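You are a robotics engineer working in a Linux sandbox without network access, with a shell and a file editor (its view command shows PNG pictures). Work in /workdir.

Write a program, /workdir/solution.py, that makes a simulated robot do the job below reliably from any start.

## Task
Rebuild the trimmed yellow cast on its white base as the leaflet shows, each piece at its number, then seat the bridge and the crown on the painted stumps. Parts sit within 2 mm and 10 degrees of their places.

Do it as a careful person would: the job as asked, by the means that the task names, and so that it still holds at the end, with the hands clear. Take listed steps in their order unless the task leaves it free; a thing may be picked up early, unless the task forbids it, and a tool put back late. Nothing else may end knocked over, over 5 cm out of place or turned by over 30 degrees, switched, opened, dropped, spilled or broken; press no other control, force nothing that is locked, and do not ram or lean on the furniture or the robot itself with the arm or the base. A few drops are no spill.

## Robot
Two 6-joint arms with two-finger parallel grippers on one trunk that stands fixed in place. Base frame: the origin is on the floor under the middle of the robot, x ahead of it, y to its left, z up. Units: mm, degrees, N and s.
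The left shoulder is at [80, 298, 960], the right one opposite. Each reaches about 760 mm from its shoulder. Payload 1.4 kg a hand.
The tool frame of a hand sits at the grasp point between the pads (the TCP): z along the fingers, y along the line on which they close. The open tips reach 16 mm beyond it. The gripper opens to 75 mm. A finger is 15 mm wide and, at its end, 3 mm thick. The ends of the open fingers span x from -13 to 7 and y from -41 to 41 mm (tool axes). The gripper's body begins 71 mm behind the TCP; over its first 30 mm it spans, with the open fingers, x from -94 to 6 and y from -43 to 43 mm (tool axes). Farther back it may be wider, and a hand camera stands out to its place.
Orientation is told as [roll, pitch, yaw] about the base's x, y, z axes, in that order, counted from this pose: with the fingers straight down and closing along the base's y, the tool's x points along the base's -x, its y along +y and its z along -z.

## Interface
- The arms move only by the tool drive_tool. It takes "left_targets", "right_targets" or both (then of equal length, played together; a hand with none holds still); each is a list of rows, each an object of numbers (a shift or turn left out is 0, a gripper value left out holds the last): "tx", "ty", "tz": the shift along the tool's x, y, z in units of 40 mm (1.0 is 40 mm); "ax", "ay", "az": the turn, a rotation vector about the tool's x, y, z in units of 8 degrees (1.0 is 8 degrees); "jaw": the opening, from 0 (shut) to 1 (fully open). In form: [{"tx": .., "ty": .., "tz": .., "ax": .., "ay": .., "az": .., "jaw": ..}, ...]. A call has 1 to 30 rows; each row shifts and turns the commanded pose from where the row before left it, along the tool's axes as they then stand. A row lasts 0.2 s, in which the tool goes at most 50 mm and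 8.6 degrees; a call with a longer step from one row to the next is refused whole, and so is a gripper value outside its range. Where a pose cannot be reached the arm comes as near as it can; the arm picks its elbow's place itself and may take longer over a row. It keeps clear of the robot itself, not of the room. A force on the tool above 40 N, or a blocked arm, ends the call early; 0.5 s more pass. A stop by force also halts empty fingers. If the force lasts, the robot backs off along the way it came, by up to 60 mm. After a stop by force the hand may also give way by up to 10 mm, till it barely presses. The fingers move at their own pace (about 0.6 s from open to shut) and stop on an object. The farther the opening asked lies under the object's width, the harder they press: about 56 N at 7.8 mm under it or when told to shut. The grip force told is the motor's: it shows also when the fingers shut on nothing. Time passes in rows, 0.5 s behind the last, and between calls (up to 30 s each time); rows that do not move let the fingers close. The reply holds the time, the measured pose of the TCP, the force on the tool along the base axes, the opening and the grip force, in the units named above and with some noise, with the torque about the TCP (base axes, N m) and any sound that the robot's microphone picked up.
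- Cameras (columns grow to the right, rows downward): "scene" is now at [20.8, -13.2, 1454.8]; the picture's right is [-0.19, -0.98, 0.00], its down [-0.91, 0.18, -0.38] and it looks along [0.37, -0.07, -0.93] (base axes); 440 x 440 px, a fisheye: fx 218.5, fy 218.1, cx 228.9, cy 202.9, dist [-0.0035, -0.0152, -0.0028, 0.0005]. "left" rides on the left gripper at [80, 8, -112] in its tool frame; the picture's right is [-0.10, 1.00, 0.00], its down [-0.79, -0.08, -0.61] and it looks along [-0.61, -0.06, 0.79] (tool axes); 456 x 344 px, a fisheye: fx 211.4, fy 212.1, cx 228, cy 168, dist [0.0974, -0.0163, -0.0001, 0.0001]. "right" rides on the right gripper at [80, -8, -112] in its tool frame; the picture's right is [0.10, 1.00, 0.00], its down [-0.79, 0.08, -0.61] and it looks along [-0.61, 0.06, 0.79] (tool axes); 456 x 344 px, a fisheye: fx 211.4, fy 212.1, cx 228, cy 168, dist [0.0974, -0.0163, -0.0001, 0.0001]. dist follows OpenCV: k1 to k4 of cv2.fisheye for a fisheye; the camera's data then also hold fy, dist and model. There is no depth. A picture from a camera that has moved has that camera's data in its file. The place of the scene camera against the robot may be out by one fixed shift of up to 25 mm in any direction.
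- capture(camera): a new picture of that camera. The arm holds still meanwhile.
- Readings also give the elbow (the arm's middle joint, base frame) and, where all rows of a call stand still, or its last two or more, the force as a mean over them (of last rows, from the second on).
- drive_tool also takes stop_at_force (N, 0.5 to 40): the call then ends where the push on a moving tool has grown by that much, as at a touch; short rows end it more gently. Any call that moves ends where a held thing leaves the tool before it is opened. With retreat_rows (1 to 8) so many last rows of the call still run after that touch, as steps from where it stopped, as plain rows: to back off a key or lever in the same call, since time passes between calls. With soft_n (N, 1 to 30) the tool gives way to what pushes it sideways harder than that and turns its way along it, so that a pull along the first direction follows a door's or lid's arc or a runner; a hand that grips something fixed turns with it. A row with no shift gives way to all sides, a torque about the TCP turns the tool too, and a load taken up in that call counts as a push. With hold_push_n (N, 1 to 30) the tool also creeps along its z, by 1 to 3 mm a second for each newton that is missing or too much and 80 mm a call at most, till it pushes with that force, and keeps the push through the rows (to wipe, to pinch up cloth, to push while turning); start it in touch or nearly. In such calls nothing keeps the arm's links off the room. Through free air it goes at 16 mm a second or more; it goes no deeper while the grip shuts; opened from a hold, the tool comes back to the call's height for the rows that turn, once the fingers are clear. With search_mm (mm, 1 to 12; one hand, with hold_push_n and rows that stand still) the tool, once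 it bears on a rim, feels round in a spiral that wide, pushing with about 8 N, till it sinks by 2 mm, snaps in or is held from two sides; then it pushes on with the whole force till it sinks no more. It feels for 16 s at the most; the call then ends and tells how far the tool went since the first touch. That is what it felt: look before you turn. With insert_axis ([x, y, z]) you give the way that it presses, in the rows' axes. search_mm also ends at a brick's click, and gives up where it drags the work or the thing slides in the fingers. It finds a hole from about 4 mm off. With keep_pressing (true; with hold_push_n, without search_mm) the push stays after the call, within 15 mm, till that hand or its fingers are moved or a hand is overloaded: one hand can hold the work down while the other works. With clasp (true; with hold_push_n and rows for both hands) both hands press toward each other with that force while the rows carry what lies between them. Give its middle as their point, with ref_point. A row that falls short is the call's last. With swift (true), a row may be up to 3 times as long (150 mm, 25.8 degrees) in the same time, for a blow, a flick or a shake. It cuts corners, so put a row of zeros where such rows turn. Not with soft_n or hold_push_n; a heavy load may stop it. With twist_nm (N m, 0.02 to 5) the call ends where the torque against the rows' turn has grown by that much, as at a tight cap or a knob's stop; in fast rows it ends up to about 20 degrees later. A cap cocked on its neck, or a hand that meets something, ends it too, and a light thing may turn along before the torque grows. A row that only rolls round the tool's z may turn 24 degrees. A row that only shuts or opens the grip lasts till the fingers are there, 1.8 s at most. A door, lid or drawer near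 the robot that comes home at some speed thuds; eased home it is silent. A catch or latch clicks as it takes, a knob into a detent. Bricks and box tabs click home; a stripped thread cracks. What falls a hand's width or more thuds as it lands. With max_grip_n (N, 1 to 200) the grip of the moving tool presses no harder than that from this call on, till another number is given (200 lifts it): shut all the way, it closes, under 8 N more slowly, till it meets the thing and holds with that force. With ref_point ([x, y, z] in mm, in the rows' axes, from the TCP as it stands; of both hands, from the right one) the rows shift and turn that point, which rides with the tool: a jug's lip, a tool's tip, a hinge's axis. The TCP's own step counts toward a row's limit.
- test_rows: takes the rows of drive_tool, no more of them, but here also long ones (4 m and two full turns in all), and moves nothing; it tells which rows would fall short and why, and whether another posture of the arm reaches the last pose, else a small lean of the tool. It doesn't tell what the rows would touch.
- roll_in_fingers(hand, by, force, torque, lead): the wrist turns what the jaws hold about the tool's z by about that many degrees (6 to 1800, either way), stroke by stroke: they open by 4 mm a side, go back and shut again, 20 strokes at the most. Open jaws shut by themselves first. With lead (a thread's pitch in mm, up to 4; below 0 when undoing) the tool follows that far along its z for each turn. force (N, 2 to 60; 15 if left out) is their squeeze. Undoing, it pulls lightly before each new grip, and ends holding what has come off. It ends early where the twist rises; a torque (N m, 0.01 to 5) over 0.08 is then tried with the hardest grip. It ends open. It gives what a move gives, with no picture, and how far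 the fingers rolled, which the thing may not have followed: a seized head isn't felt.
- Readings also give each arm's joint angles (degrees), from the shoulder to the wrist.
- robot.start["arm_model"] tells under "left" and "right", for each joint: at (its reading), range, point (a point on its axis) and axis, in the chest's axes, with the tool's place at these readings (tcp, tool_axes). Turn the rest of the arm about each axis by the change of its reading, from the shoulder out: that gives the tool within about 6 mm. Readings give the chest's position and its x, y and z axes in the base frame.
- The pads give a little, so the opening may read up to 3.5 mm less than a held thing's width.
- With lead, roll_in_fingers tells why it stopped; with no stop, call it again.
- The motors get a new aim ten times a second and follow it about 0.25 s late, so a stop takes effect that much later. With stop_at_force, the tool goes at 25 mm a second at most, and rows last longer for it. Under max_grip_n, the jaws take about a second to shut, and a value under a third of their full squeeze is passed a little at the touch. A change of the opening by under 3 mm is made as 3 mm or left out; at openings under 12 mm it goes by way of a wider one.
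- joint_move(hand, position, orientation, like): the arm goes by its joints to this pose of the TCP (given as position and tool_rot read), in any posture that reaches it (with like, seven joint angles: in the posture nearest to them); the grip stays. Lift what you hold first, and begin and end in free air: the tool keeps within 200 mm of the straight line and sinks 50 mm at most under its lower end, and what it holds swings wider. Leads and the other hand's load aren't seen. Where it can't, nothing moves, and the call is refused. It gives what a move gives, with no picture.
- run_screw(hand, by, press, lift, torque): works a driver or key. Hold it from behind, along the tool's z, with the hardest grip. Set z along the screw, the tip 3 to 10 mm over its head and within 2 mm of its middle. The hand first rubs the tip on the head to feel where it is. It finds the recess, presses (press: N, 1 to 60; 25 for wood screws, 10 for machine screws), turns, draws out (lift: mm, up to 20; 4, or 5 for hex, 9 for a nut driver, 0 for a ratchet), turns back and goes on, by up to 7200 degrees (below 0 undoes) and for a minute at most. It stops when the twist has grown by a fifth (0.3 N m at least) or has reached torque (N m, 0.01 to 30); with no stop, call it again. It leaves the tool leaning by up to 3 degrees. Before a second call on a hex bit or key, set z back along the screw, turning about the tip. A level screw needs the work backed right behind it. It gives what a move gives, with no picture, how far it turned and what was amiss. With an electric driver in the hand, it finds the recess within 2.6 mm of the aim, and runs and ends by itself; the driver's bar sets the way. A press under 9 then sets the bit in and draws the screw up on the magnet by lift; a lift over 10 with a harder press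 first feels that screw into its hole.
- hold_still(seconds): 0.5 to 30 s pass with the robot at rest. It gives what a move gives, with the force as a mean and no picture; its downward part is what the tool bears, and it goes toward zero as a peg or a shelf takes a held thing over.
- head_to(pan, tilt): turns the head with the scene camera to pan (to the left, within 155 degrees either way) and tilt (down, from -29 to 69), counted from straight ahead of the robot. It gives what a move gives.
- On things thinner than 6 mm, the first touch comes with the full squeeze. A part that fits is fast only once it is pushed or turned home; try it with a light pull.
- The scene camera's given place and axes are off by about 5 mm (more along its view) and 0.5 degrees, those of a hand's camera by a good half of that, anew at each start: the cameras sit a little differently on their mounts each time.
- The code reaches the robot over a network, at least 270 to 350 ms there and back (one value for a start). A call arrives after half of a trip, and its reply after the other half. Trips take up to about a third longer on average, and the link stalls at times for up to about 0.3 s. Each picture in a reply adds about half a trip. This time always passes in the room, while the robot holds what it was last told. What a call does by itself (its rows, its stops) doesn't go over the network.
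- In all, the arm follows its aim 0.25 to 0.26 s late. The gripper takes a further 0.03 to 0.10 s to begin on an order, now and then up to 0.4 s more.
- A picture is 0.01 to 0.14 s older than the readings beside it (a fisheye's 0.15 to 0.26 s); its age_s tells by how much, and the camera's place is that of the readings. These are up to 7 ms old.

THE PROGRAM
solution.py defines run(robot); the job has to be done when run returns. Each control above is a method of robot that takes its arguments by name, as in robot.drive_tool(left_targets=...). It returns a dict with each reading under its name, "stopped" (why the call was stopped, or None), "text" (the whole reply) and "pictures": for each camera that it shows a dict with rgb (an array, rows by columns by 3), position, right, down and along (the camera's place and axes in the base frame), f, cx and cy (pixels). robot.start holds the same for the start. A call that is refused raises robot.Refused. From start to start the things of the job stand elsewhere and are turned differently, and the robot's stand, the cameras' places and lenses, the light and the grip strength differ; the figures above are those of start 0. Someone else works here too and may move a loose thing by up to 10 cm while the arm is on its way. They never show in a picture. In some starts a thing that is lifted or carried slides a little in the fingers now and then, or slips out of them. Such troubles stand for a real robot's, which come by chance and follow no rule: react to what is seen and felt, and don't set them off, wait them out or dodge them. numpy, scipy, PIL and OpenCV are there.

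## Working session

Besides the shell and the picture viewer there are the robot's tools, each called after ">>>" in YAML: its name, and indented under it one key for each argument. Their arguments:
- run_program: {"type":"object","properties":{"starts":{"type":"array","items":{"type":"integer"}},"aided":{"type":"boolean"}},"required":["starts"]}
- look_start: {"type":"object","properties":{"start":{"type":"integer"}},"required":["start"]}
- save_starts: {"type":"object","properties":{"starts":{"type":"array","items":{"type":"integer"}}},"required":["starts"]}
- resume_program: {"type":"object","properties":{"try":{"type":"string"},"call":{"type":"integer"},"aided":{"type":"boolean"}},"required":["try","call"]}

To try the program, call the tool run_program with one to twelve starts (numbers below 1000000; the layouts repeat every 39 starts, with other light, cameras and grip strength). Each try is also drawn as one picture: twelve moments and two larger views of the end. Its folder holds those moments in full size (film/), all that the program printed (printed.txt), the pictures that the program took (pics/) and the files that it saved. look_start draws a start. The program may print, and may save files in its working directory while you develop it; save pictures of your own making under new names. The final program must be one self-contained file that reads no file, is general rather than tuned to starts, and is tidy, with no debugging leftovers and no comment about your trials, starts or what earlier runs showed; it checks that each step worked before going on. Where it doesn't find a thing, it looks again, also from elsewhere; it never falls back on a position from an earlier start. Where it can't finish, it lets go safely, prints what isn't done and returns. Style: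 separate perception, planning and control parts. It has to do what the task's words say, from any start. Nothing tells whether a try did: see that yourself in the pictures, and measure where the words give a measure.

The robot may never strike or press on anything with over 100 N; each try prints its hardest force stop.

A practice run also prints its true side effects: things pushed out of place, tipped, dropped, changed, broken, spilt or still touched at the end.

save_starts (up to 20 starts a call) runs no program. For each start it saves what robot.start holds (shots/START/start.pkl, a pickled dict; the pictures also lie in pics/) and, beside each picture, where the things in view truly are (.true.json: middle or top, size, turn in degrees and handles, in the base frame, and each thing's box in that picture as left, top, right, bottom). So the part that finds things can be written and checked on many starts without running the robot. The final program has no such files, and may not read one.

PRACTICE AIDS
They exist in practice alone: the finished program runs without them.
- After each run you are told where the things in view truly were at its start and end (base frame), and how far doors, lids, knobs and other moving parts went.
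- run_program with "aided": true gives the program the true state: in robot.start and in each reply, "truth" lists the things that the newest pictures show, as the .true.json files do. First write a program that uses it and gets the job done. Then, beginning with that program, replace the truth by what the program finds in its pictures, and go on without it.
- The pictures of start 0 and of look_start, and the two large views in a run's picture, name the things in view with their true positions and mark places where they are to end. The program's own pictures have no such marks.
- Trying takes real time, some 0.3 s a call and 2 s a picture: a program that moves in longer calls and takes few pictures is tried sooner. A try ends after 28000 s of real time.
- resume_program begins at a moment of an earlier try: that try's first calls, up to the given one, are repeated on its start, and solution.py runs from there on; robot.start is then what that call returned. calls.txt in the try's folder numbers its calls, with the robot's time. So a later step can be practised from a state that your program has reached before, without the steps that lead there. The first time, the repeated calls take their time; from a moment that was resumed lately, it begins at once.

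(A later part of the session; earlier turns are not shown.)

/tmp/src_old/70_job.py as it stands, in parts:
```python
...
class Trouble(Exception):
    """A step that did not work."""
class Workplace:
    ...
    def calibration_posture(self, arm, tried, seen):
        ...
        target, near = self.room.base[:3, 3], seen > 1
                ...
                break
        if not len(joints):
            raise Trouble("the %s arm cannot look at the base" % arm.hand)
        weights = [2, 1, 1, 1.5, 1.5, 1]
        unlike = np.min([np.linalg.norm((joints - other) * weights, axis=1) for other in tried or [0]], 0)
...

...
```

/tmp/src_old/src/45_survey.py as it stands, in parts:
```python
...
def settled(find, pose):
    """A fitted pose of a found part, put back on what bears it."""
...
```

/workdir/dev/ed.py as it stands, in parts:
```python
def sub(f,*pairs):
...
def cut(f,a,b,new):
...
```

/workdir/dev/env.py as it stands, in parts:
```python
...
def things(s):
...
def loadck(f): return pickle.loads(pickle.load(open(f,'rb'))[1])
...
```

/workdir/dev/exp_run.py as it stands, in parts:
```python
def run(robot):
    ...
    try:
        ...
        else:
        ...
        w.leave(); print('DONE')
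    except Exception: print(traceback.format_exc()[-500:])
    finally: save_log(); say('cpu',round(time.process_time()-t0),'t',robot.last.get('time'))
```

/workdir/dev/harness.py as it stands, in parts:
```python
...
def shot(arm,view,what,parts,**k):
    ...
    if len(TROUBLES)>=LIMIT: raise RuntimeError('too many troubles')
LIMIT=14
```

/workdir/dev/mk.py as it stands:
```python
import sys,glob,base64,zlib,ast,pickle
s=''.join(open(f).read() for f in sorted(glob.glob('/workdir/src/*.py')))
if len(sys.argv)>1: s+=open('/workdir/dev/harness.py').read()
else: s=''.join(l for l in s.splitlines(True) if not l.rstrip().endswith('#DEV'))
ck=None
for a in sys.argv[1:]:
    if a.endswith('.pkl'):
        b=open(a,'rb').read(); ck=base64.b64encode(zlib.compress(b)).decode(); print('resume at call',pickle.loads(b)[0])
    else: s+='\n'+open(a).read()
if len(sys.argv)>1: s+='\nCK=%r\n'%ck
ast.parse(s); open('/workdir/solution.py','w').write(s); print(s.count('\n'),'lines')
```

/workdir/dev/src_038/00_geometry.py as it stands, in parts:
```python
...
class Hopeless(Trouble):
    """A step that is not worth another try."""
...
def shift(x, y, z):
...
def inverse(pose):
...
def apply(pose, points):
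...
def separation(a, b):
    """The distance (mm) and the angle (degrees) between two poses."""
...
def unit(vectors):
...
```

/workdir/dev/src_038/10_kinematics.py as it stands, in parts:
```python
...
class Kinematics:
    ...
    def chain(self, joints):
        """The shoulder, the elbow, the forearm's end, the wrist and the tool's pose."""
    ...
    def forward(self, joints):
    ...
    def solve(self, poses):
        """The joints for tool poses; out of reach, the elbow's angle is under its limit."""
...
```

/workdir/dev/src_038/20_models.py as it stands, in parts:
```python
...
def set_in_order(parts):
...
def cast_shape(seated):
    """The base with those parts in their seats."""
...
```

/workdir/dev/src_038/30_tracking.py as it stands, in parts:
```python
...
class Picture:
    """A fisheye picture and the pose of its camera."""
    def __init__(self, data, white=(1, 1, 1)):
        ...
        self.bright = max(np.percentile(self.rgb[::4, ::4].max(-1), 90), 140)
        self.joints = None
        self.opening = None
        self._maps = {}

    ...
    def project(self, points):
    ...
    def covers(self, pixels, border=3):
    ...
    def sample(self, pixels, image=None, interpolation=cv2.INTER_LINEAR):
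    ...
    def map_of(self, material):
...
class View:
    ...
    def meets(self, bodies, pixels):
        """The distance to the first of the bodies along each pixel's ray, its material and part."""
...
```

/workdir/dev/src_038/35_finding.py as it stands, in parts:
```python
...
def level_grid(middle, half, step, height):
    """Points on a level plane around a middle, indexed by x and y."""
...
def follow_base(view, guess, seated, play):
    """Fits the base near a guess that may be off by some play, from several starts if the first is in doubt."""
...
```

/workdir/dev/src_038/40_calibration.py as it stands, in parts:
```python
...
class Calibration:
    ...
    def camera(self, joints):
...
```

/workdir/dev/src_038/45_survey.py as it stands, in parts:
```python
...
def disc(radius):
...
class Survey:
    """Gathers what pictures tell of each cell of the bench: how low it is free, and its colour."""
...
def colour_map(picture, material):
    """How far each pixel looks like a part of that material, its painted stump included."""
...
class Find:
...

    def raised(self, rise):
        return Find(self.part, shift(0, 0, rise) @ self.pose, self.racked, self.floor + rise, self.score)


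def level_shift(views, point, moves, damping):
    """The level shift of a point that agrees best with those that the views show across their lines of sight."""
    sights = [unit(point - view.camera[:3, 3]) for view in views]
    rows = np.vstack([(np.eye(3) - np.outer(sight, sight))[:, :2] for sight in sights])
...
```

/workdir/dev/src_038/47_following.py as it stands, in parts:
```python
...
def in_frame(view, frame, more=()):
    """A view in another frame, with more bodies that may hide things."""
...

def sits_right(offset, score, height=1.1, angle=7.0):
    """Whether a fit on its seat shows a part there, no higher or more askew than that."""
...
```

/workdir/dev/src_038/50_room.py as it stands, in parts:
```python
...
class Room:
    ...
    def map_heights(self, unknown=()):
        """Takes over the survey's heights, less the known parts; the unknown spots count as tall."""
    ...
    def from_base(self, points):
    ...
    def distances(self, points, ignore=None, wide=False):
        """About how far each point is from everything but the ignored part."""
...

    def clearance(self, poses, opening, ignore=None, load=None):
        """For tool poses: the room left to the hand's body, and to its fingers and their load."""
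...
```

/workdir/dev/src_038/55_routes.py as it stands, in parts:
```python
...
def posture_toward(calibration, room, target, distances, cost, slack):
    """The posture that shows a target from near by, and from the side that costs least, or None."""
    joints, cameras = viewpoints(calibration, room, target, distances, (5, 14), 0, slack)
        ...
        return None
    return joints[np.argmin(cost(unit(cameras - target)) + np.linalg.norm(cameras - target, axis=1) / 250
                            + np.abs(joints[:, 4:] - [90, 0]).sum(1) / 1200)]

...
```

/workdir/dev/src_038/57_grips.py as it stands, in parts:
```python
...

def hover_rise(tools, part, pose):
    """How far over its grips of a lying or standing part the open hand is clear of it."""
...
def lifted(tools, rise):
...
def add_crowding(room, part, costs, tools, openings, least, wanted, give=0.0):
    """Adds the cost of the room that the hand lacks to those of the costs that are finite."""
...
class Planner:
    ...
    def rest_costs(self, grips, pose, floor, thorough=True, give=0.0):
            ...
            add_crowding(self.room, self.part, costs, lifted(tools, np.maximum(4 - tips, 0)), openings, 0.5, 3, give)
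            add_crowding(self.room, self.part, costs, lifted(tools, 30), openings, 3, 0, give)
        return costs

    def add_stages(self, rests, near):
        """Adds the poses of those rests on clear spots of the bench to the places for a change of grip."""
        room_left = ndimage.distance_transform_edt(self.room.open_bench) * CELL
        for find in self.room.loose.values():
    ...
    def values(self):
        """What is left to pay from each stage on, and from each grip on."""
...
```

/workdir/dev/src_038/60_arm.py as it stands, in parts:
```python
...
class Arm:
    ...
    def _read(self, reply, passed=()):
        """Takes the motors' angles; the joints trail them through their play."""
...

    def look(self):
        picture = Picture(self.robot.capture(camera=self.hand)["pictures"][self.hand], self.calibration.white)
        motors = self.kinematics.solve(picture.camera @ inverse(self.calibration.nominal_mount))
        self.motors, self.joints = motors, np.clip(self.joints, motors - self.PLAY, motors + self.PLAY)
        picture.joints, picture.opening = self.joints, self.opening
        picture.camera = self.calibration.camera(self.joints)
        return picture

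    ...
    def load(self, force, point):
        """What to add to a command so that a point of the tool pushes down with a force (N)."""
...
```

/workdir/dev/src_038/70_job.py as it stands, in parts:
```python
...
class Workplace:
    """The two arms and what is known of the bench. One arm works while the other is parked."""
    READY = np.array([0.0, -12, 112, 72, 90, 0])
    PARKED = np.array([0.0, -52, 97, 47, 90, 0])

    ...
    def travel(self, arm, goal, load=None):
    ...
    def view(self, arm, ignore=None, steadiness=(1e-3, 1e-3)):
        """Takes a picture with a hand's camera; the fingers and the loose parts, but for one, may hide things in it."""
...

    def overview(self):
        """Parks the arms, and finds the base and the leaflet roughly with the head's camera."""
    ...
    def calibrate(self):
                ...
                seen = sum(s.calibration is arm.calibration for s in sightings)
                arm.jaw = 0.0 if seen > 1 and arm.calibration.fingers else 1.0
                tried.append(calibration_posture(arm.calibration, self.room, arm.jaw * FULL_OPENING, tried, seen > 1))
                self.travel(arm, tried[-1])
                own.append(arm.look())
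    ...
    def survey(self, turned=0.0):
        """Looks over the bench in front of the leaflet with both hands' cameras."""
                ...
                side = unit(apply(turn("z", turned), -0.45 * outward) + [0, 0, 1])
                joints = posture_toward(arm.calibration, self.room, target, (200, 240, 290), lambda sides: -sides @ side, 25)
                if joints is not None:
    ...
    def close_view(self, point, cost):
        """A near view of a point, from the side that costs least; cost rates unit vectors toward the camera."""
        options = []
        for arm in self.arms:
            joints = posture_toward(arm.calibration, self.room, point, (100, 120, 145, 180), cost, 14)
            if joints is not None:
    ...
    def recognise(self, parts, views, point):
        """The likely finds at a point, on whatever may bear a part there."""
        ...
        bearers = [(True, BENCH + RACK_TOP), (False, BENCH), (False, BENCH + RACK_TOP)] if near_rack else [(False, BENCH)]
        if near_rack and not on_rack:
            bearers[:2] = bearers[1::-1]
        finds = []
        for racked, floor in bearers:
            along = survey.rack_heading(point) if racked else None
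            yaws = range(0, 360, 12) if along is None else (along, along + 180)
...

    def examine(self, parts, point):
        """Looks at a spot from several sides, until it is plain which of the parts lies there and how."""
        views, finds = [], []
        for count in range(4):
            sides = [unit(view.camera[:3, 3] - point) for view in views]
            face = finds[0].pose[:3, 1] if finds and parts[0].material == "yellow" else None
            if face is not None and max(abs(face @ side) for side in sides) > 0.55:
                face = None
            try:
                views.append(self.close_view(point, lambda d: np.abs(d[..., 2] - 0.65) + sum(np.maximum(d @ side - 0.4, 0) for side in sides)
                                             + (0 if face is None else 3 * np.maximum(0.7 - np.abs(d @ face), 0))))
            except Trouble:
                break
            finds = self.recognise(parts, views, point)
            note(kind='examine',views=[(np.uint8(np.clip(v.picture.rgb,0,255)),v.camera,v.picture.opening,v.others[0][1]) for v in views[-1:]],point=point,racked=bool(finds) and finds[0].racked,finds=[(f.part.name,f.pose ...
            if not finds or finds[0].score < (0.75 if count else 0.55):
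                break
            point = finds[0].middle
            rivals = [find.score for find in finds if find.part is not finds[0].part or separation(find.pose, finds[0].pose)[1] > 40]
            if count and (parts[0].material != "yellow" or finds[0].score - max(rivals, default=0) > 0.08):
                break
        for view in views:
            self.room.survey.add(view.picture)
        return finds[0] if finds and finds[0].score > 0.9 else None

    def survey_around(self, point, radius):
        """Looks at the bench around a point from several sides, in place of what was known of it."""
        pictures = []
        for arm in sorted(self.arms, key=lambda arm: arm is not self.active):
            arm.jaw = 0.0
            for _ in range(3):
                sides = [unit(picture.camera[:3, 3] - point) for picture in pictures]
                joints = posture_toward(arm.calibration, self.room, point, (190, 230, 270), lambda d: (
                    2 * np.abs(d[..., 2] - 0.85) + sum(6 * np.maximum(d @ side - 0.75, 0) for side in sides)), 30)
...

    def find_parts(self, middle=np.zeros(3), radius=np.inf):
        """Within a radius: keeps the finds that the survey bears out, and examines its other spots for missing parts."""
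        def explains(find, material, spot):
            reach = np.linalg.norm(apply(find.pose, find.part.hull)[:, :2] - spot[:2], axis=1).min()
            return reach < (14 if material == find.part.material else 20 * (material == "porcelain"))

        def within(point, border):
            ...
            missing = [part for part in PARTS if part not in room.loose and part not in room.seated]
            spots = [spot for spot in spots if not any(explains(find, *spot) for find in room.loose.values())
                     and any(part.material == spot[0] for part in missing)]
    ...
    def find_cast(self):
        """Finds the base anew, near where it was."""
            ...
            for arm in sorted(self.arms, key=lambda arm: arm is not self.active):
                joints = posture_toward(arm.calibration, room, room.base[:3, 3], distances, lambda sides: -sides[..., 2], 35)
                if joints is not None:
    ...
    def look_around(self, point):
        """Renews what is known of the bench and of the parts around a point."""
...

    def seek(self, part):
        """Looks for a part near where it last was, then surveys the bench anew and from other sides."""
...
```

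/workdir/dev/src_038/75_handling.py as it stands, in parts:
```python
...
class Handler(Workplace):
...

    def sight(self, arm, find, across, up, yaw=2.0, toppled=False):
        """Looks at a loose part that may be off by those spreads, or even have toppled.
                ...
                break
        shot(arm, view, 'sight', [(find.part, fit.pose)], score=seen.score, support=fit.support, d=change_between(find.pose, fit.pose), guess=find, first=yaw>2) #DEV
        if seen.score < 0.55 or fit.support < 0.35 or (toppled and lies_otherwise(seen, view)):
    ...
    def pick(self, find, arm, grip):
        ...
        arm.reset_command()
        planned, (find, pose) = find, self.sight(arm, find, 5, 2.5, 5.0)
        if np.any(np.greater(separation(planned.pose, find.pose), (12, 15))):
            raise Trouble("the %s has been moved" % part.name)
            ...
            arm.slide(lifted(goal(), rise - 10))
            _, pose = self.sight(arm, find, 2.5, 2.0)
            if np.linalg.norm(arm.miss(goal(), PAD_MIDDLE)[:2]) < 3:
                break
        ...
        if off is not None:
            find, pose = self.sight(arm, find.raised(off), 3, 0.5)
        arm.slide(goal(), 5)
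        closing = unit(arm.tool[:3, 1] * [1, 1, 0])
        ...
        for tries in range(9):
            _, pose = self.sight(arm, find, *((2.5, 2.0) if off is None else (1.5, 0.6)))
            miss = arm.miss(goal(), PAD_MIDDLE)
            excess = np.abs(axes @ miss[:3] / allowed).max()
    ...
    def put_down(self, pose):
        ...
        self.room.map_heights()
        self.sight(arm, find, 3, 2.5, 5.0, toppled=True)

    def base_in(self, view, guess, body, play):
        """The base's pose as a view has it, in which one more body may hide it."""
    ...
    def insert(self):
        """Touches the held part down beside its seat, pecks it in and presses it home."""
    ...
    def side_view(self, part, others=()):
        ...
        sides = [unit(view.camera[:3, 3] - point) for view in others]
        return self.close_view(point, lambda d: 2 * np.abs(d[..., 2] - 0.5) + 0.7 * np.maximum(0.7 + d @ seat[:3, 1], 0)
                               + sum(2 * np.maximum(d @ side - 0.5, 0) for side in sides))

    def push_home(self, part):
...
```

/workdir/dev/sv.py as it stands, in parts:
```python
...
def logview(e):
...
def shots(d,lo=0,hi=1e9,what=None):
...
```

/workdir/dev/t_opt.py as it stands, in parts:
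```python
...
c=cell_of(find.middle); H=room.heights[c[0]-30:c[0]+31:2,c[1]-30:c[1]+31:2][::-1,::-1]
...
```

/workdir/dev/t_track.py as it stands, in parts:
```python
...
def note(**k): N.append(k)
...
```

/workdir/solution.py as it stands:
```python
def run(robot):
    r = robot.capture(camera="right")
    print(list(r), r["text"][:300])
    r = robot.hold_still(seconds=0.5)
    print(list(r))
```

```bash
cd /workdir && cat > /tmp/e1.py <<'E'
import sys; sys.path.insert(0,'dev')
from ed import *
sub('60_arm','''        self.joints = None
        self._read(robot.start)''','''        self.joints = None
        self.discords = []
        self._read(robot.start)''')
sub('60_arm','''    def look(self):
        picture = Picture(self.robot.capture(camera=self.hand)["pictures"][self.hand], self.calibration.white)
        motors = self.kinematics.solve(picture.camera @ inverse(self.calibration.nominal_mount))
''','''    def look(self):
        """Takes a picture. Its camera's place, less its steady offset from the readings, tells where the arm has settled."""
        picture = Picture(self.robot.capture(camera=self.hand)["pictures"][self.hand], self.calibration.white)
        tool = picture.camera @ inverse(self.calibration.nominal_mount)
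        self.discords.append((self.kinematics.forward(self.motors) - tool)[:3, 3])
        motors = self.kinematics.solve(shift(*np.median(self.discords[-15:], 0)) @ tool)
''')
sub('70_job','PARKED = np.array([0.0, -52, 97, 47, 90, 0])','PARKED = np.array([0.0, -44, 97, 39, 90, 0])')
sub('50_room','''    def clearance(self, poses''','''    def hidden(self, point, eyes, ignore=None, near=16):
        """How deep things may reach into the lines of sight from some eyes to a point, but for those near it."""
        points = point + np.multiply.outer(np.arange(near, 100, 6.0), unit(eyes - point))
        return np.clip(-self.distances(points, ignore).min(0), 0, 15)

    def clearance(self, poses''')
sub('55_routes','''    return joints[np.argmin(cost(unit(cameras - target)) + np.linalg.norm(cameras - target, axis=1) / 250
                            + np.abs(joints[:, 4:] - [90, 0]).sum(1) / 1200)]''','''    costs = (cost(unit(cameras - target)) + np.linalg.norm(cameras - target, axis=1) / 250
             + np.abs(joints[:, 4:] - [90, 0]).sum(1) / 1200 + 0.15 * room.hidden(target, cameras, near=34))
    return joints[costs.argmin()], costs.min()''')
sub('55_routes','''    """The posture that shows a target from near by, and from the side that costs least, or None."""''','''    """The posture that shows a target from near by and from the side that costs least, or None, and its cost."""''')
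sub('55_routes','''    if not len(joints):
        return None
    costs''','''    if not len(joints):
        return None, np.inf
    costs''')
sub('70_job','joints = posture_toward(arm.calibration, self.room, target,','joints, _ = posture_toward(arm.calibration, self.room, target,')
sub('70_job','joints = posture_toward(arm.calibration, self.room, point, (190','joints, _ = posture_toward(arm.calibration, self.room, point, (190')
sub('70_job','joints = posture_toward(arm.calibration, room, room.base','joints, _ = posture_toward(arm.calibration, room, room.base')
cut('70_job','''        options = []
        for arm in self.arms:
            joints = posture_toward''','''        arm.jaw = 0.0
        self.travel(arm, joints)
        return self.view(arm, None''','''        options = [(arm, *posture_toward(arm.calibration, self.room, point, (100, 120, 145, 180), cost, 14)) for arm in self.arms]
        arm, joints, _ = min(options, key=lambda option: option[2] + 0.12 * (option[0] is not self.active))
        if joints is None:
            raise Trouble("no arm can look at %s" % np.round(point))
''')
sub('57_grips','''            add_crowding(self.room, self.part, costs, lifted(tools, 30), openings, 3, 0, give)
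        return costs''','''            add_crowding(self.room, self.part, costs, lifted(tools, 30), openings, 3, 0, give)
            live, foot = np.isfinite(costs).any(0), lowest_seen(self.part, pose, floor)
            for rise in (0, 25):
                eyes = (lifted(tools[live], rise) @ self.calibrations[0].mount)[:, :3, 3]
                costs[:, live] += 0.12 * self.room.hidden(foot, eyes, self.part)
        return costs''')
sub('57_grips','''def hover_rise(''','''def lowest_seen(part, pose, floor):
    """A point near the lower end of what shows of a part."""
    return np.r_[apply(pose, part.middle)[:2], max(floor, apply(pose, part.hull)[:, 2].min()) + 3]


def hover_rise(''')
E
cat dev/ed.py; python /tmp/e1.py; sed -n '/def close_view/,/def recognise/p' src/70_job.py
```

```text
def sub(f,*pairs):
    s=open('/workdir/src/'+f.replace('.py','')+'.py').read()
    for a,b in zip(pairs[::2],pairs[1::2]):
        assert s.count(a)==1,(f,a,s.count(a)); s=s.replace(a,b)
    open('/workdir/src/'+f.replace('.py','')+'.py','w').write(s)
def cut(f,a,b,new):
    s=open('/workdir/src/'+f.replace('.py','')+'.py').read(); i=s.index(a); j=s.index(b,i) if b else len(s)
    open('/workdir/src/'+f.replace('.py','')+'.py','w').write(s[:i]+new+s[j:])
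    def close_view(self, point, cost):
        """A near view of a point, from the side that costs least; cost rates unit vectors toward the camera."""
        options = [(arm, *posture_toward(arm.calibration, self.room, point, (100, 120, 145, 180), cost, 14)) for arm in self.arms]
        arm, joints, _ = min(options, key=lambda option: option[2] + 0.12 * (option[0] is not self.active))
        if joints is None:
            raise Trouble("no arm can look at %s" % np.round(point))
        arm.jaw = 0.0
        self.travel(arm, joints)
        return self.view(arm, None, (2.5, 1.0))

    def recognise(self, parts, views, point):
```

```bash
cd /workdir && cat > dev/t_hid.py <<'E'
exec(open('/workdir/dev/sv.py').read().split("if sys.argv[0]")[0])
for r in sys.argv[1:]:
    cks=sorted((pickle.load(open(f,'rb'))[0],f) for f in glob.glob('runs/%s/ck_*.pkl'%r)); rooms=[(n,loadck(f)[0].room) for n,f in cks]
    out=[];N=0
    for e in shots('runs/'+r,what=['sight']):
        room=[ro for n,ro in rooms if n<=e['call']]
        if not room: continue
        g=e['guess']; room=room[-1]; room.loose[g.part]=g; N+=1
        h=room.hidden(lowest_seen(g.part,g.pose,g.floor),e['camera'][:3,3],g.part)
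        if h>0: out.append('%d %s h%.0f s%.2f'%(e['call'],g.part.name[:3],h,e['score']))
    print(r,N,out[:22])
E
python dev/t_hid.py 038_start1 038_start3 038_start8 036_start0 036_start2 036_start5
```

```text
038_start1 18 ['250 gap h8 s0.18']
038_start3 73 ['464 mol h12 s0.47', '485 mol h11 s0.40', '507 mol h11 s0.42', '529 mol h10 s0.50', '551 mol h11 s0.20', '573 mol h11 s0.22', '595 mol h11 s0.16', '618 mol h11 s0.46', '640 mol h11 s0.40', '662 mol h11 s0.43', '684 mol h14 s0.12', '706 mol h11 s0.25', '729 mol h11 s0.43', '751 mol h11 s0.38']
038_start8 96 []
036_start0 88 []
036_start2 100 []
036_start5 124 []
```

```bash
cd /workdir && cat > /tmp/e2.py <<'E'
import sys; sys.path.insert(0,'dev')
from ed import *
cut('75_handling','    def sight(self','''        options = []
        for reach''','''    def clear_view(self, arm, find, older=None):
        """A view of a loose part. Where something may be in the way, an older view serves, or else one from higher up."""
        for _ in range(3 * (find.floor is not None)):
            eye = arm.calibration.camera(arm.joints)[:3, 3]
            if self.room.hidden(lowest_seen(find.part, find.pose, find.floor), eye, find.part) < 3:
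                break
            if older is not None:
                return older
            arm.rise(15)
        return replace(self.view(arm, find.part), shaded=True)

    def sight(self, view, find, across, up, yaw=2.0, toppled=False):
        """Fits a loose part that may be off by those spreads, or even have toppled, to a view.

        Returns its find, and its pose as this very view has it.
        """
        if find.floor is None:
            base = self.base_in(view, self.room.base, (find.part.shape, find.pose), 3.5)
            return find, base @ inverse(self.room.base) @ find.pose
        view = self.with_cast(view)
''')
sub('75_handling',"shot(arm, view, 'sight'","shot(self.active, view, 'sight'",
'''        planned, (find, pose) = find, self.sight(arm, find, 5, 2.5, 5.0)
''','''        view = self.clear_view(arm, find)
        planned, (find, pose) = find, self.sight(view, find, 5, 2.5, 5.0)
''','''            _, pose = self.sight(arm, find, 2.5, 2.0)
''','''            view = self.clear_view(arm, find, view)
            _, pose = self.sight(view, find, 2.5, 2.0)
''','''            find, pose = self.sight(arm, find.raised(off), 3, 0.5)
''','''            find = find.on_floor(find.floor + off, pose, view.camera[:3, 3])
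            view = self.clear_view(arm, find, view)
            find, pose = self.sight(view, find, 3, 0.5)
''','''            _, pose = self.sight(arm, find, *((2.5, 2.0) if off is None else (1.5, 0.6)))
''','''            view = self.clear_view(arm, find, view)
            _, pose = self.sight(view, find, *((2.5, 2.0) if off is None else (1.5, 0.6)))
''','self.sight(arm, find, 3, 2.5, 5.0, toppled=True)','self.sight(self.clear_view(arm, find), find, 3, 2.5, 5.0, toppled=True)')
cut('45_survey','    def raised(self','\n\ndef level_shift','''    def on_floor(self, floor, pose, eye):
        """The find on a floor of another height, in the line of sight in which an eye saw it at a pose."""
        sight = apply(pose, self.part.middle) - eye
        middle = eye + sight * (self.middle[2] + floor - self.floor - eye[2]) / sight[2]
        return replace(self, pose=shift(*middle - self.middle) @ self.pose, floor=floor)
''')
sub('70_job','''    def overview(self):''','''    def with_cast(self, view):
        """That view, with the base and what sits on it as one more body that hides things."""
        return in_frame(view, np.eye(4), [(cast_shape(tuple(self.room.seated)), self.room.base)])

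    def overview(self):''')
sub('70_job','''        if near_rack and not on_rack:
            bearers[:2] = bearers[1::-1]
''','''        if near_rack and not on_rack:
            bearers[:2] = bearers[1::-1]
        if point[2] > self.room.base[2, 3]:
            bearers = [(False, self.room.base[2, 3])]
''')
cut('70_job','    def examine(','    def survey_around','''    def examine(self, parts, point):
        """Looks at a spot from several sides, until it is plain which of the parts lies there and how.

        A view that belies a good find is set aside once, since something may have been in its way.
        """
        views, sides, finds = [], [], []
        while len(sides) < 4:
            face = finds[0].pose[:3, 1] if finds and parts[0].material == "yellow" else None
            if face is not None and max(abs(face @ side) for side in sides) > 0.55:
                face = None
            view = self.close_view(point, lambda d: np.abs(d[..., 2] - 0.65) + sum(np.maximum(d @ side - 0.4, 0) for side in sides)
                                   + (0 if face is None else 3 * np.maximum(0.7 - np.abs(d @ face), 0)))
            if view is None:
                break
            self.room.survey.add(view.picture)
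            sides.append(unit(view.camera[:3, 3] - point))
            newer = self.recognise(parts, views + [self.with_cast(view)], point)
            note(kind='examine',views=[(np.uint8(np.clip(v.picture.rgb,0,255)),v.camera,v.picture.opening,v.others[0][1]) for v in [view]],point=point,racked=bool(newer) and newer[0].racked,finds=[(f.part.name,f.pose,f.score) for f in newer],count=len(views),parts=[p.name for p in parts]) #DEV
            if not newer or newer[0].score < (0.75 if views else 0.55):
                if finds and finds[0].score > 0.9 and len(sides) == len(views) + 1:
                    continue
                return None
            views.append(self.with_cast(view))
            finds, point = newer, newer[0].middle
            rivals = [find.score for find in finds if find.part is not finds[0].part or separation(find.pose, finds[0].pose)[1] > 40]
            if len(views) > 1 and (parts[0].material != "yellow" or finds[0].score - max(rivals, default=0) > 0.08):
                break
        return finds[0] if finds and finds[0].score > 0.9 else None

''')
sub('70_job','''        """A near view of a point, from the side that costs least; cost rates unit vectors toward the camera."""''',
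'''        """A near view of a point from the side that costs least, or None; cost rates unit vectors toward the camera."""''',
'''            raise Trouble("no arm can look at %s" % np.round(point))
''','''            return None
''')
sub('75_handling','''        return self.close_view(point, lambda d: 2 * np.abs(d[..., 2] - 0.5) + 0.7 * np.maximum(0.7 + d @ seat[:3, 1], 0)
                               + sum(2 * np.maximum(d @ side - 0.5, 0) for side in sides))
''','''        view = self.close_view(point, lambda d: 2 * np.abs(d[..., 2] - 0.5) + 0.7 * np.maximum(0.7 + d @ seat[:3, 1], 0)
                               + sum(2 * np.maximum(d @ side - 0.5, 0) for side in sides))
        if view is None:
            raise Trouble("no arm can look at the seat of the %s" % part.name)
        return view
''')
sub('70_job','''    def find_parts(self, middle=np.zeros(3), radius=np.inf):
        """Within a radius: keeps the finds that the survey bears out, and examines its other spots for missing parts."""
        def explains(find, material, spot):
            reach = np.linalg.norm(apply(find.pose, find.part.hull)[:, :2] - spot[:2], axis=1).min()
            return reach < (14 if material == find.part.material else 20 * (material == "porcelain"))
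''','''    def find_parts(self, middle=np.zeros(3), radius=np.inf, apart=14):
        """Within a radius: keeps the finds that the survey bears out, and examines the spots apart from them for missing parts."""
        def explains(find, material, spot, margin=14):
            reach = np.linalg.norm(apply(find.pose, find.part.hull)[:, :2] - spot[:2], axis=1).min()
            return reach < (margin if material == find.part.material else 1.4 * margin * (material == "porcelain"))
''','not any(explains(find, *spot) for find in room.loose.values())','not any(explains(find, *spot, apart) for find in room.loose.values())')
cut('70_job','    def seek(self',None,'''    def search_base(self, part):
        """Looks for a part that has come to lie on the base."""
        top = self.room.base[:3, 3]
        view = self.close_view(top, lambda d: -3 * d[..., 2])
        if view is not None:
            fit = follow_base(view, self.room.base, self.room.seated, 3.5)
            for spot in strays(view, fit.pose if fit.support > 0.3 else self.room.base, self.room.seated, part.material):
                find = None if part in self.room.loose else self.examine([part], spot)
                if find:
                    self.room.loose[part] = find
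            self.room.map_heights()

    def survey_anew(self, turns):
        say('survey anew') #DEV
        self.room.survey = Survey()
        self.find_cast()
        for turned in turns:
            self.survey(turned)
        self.find_parts()

    def seek(self, part):
        """Looks for a part near where it last was, close by the others, and all over the bench from other sides."""
        last = self.room.last_seen.pop(part, None)
        steps = [] if last is None else [lambda: self.look_around(last)]
        steps.insert(0 if last is not None and self.room.from_base(last * [1, 1, 0]) < 0 else 1, lambda: self.search_base(part))
        for turns in ((40, -40), (0, 80, -80)):
            steps += [lambda: self.find_parts(apart=6), functools.partial(self.survey_anew, turns)]
        for step in steps + [lambda: self.find_parts(apart=4)]:
            step()
            if part in self.room.loose:
                return self.room.loose[part]
        raise Hopeless("the %s is not to be found" % part.name)
''')
sub('47_following','''def sits_right(''','''def strays(view, base, seated, material):
    """The points over the base where a view shows something that does not belong to it, the largest first.

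    Porcelain stands out from the white only by its shades.
    """
    cast, points = (cast_shape(tuple(seated)), base), apply(base, level_grid((0, 0), 50, 1, 5))
    pixels = view.picture.project(points)
    depth, known, _ = (a.reshape(pixels.shape[:2]) for a in view.meets([cast] + view.others, pixels.reshape(-1, 2)))
    bare = cv2.erode(np.uint8(np.isin(known, ("white", "hidden")) & view.picture.covers(pixels)), disc(2)) > 0
    odd = view.picture.sample(pixels, colour_map(view.picture, material)) > 0.4
    if material == "porcelain":
        green = view.picture.sample(pixels)[..., 1]
        odd &= np.abs(green - ndimage.median_filter(green, 21)) > 0.05 * green
    crowd, spots = ndimage.uniform_filter(np.float32(odd & bare), 9), []
    while crowd.max() > 0.35 and len(spots) < 3:
        spots.append(points[np.unravel_index(crowd.argmax(), crowd.shape)])
        crowd[np.linalg.norm(points - spots[-1], axis=2) < 16] = 0
    return spots


def sits_right(''')
E
python /tmp/e2.py; cat src/35_finding.py | sed -n 1,94p | grep -n "def \|\"\"\"" ; grep -n "raised(" src/*.py
```

```text
7:def level_grid(middle, half, step, height):
8:    """Points on a level plane around a middle, indexed by x and y."""
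13:def find_white_disc(picture, middle, half):
14:    """The likeliest middle of the base: a white disc that has bench or wood around it."""
29:def track_base(view, guess, seated=(), reaches=(5, 3, 2, 2), spread=(10, 5)):
30:    """Fits the base, with the parts that are seated on it, in one view."""
34:def follow_base(view, guess, seated, play):
35:    """Fits the base near a guess that may be off by some play, from several starts if the first is in doubt."""
44:def find_base(view, middle, half, seated=()):
45:    """Seeks the white disc, then in it the block's outline and its dark sockets and numbers."""
75:def find_leaflet(pictures, middle, half, angles):
76:    """The pose at which the leaflet's outline is brightest inside against its outside."""
src/55_routes.py:69:    def raised(pose, rise, back):
src/55_routes.py:87:        up, over = raised(ends[0], *first), raised(ends[1], *last)
```

```bash
cd /workdir && cat > /tmp/e3.py <<'E'
import sys; sys.path.insert(0,'dev')
from ed import *
cut('47_following','def strays(','def sits_right(','''def strays(view, base, seated):
    """The points over the base where a view shows yellow that does not belong there, the largest first."""
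    points = apply(base, level_grid((0, 0), 50, 1, 5))
    pixels = view.picture.project(points)
    known = view.meets([(cast_shape(tuple(seated)), base)] + view.others, pixels.reshape(-1, 2))[1].reshape(pixels.shape[:2])
    bare = cv2.erode(np.uint8(np.isin(known, ("white", "hidden")) & view.picture.covers(pixels)), disc(2)) > 0
    crowd, spots = ndimage.uniform_filter(np.float32(bare & (view.picture.sample(pixels, view.picture.map_of("yellow")) > 0.4)), 9), []
    while crowd.max() > 0.35 and len(spots) < 3:
        spots.append(points[np.unravel_index(crowd.argmax(), crowd.shape)])
        crowd[np.linalg.norm(points - spots[-1], axis=2) < 16] = 0
    return spots


''')
sub('70_job','''        """Looks for a part that has come to lie on the base."""
        top = self.room.base[:3, 3]
        view = self.close_view(top, lambda d: -3 * d[..., 2])
''','''        """Looks for a piece that has come to lie on the base."""
        view = self.close_view(self.room.base[:3, 3], lambda d: -3 * d[..., 2]) if part in PIECES else None
''',', self.room.seated, part.material):',', self.room.seated):')
E
python /tmp/e3.py; cat > dev/t_stray.py <<'E'
exec(open('/workdir/dev/sv.py').read().split("if sys.argv[0]")[0])
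for e in shots('runs/038_start8',what=['check'])[:8]:
    v=logview(e); f=follow_base(in_frame(v,np.eye(4),[(e['parts'][0][0].shape,e['parts'][0][1])]),e['cast'],e['seated'],3.5); p=e['parts'][0][0]
    print(e['call'],p.name,[apply(inverse(f.pose),s).round() for s in strays(v,f.pose,e['seated'])],p.seat[:2,3].round(),strays(v,f.pose,set_in_order(e['seated']+[p])))
E
python dev/t_stray.py; python dev/t_opt.py runs/038_start3/ck_6.pkl 6 | head -3; python - <<'E'
exec(open('/workdir/dev/env.py').read())
K=Kinematics('left'); c=K.chain(Workplace.PARKED); print([x.round() for x in c[:4]],c[4][:3,3])
E
```

```text
154 red die [array([-30.,   6.,   5.]), array([-20.,  19.,   5.])] [-26.  13.] []
226 gap piece [array([-28.,  -6.,   5.]), array([-17.,   6.,   5.])] [-24.   2.] []
268 blue die [array([-25., -15.,   5.])] [-21.  -7.] []
337 short front piece [array([-11., -28.,   5.]), array([ -7., -12.,   5.]), array([-6.,  5.,  5.])] [-12. -20.] []
417 long front piece [array([ 0., -5.,  5.]), array([ 13., -16.,   5.]), array([16., -0.,  5.])] [ 15. -17.] []
461 green die [array([18., 11.,  5.]), array([31.,  1.,  5.])] [24.  2.] []
558 molar piece [array([21., 21.,  5.]), array([34., 11.,  5.])] [26. 13.] []
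562 red die [] [-26.  13.] []
chosen 1 [ 0.58  0.41 -0.71] 5.363309144973755
1 z [ 0.58  0.41 -0.71] eye [-0.8  -0.55  0.24] own 1.4 rest 4.1 view 2.0 value 6.3 tot 13.9 hid 
  .  .  .  .  .  .  .  .  .  .  . 14 24 24 24 24 58 24 24 24  8  .  .  .  .  .  .  .  .  .  .
[array([ 80., 300., 960.]), array([-103.,  300., 1150.]), array([  56.,  300., 1345.]), array([ 130.,  300., 1343.])] [ 294.79  300.   1292.91]
```

```bash
cd /workdir && sed -i "s/traceback.format_exc()\[-500:\]/traceback.format_exc()[-260:]/; s/^LIMIT=14/LIMIT=9/" dev/harness.py && python dev/mk.py dev/exp_run.py && cp -r src dev/src_040
```

```text
2856 lines
```

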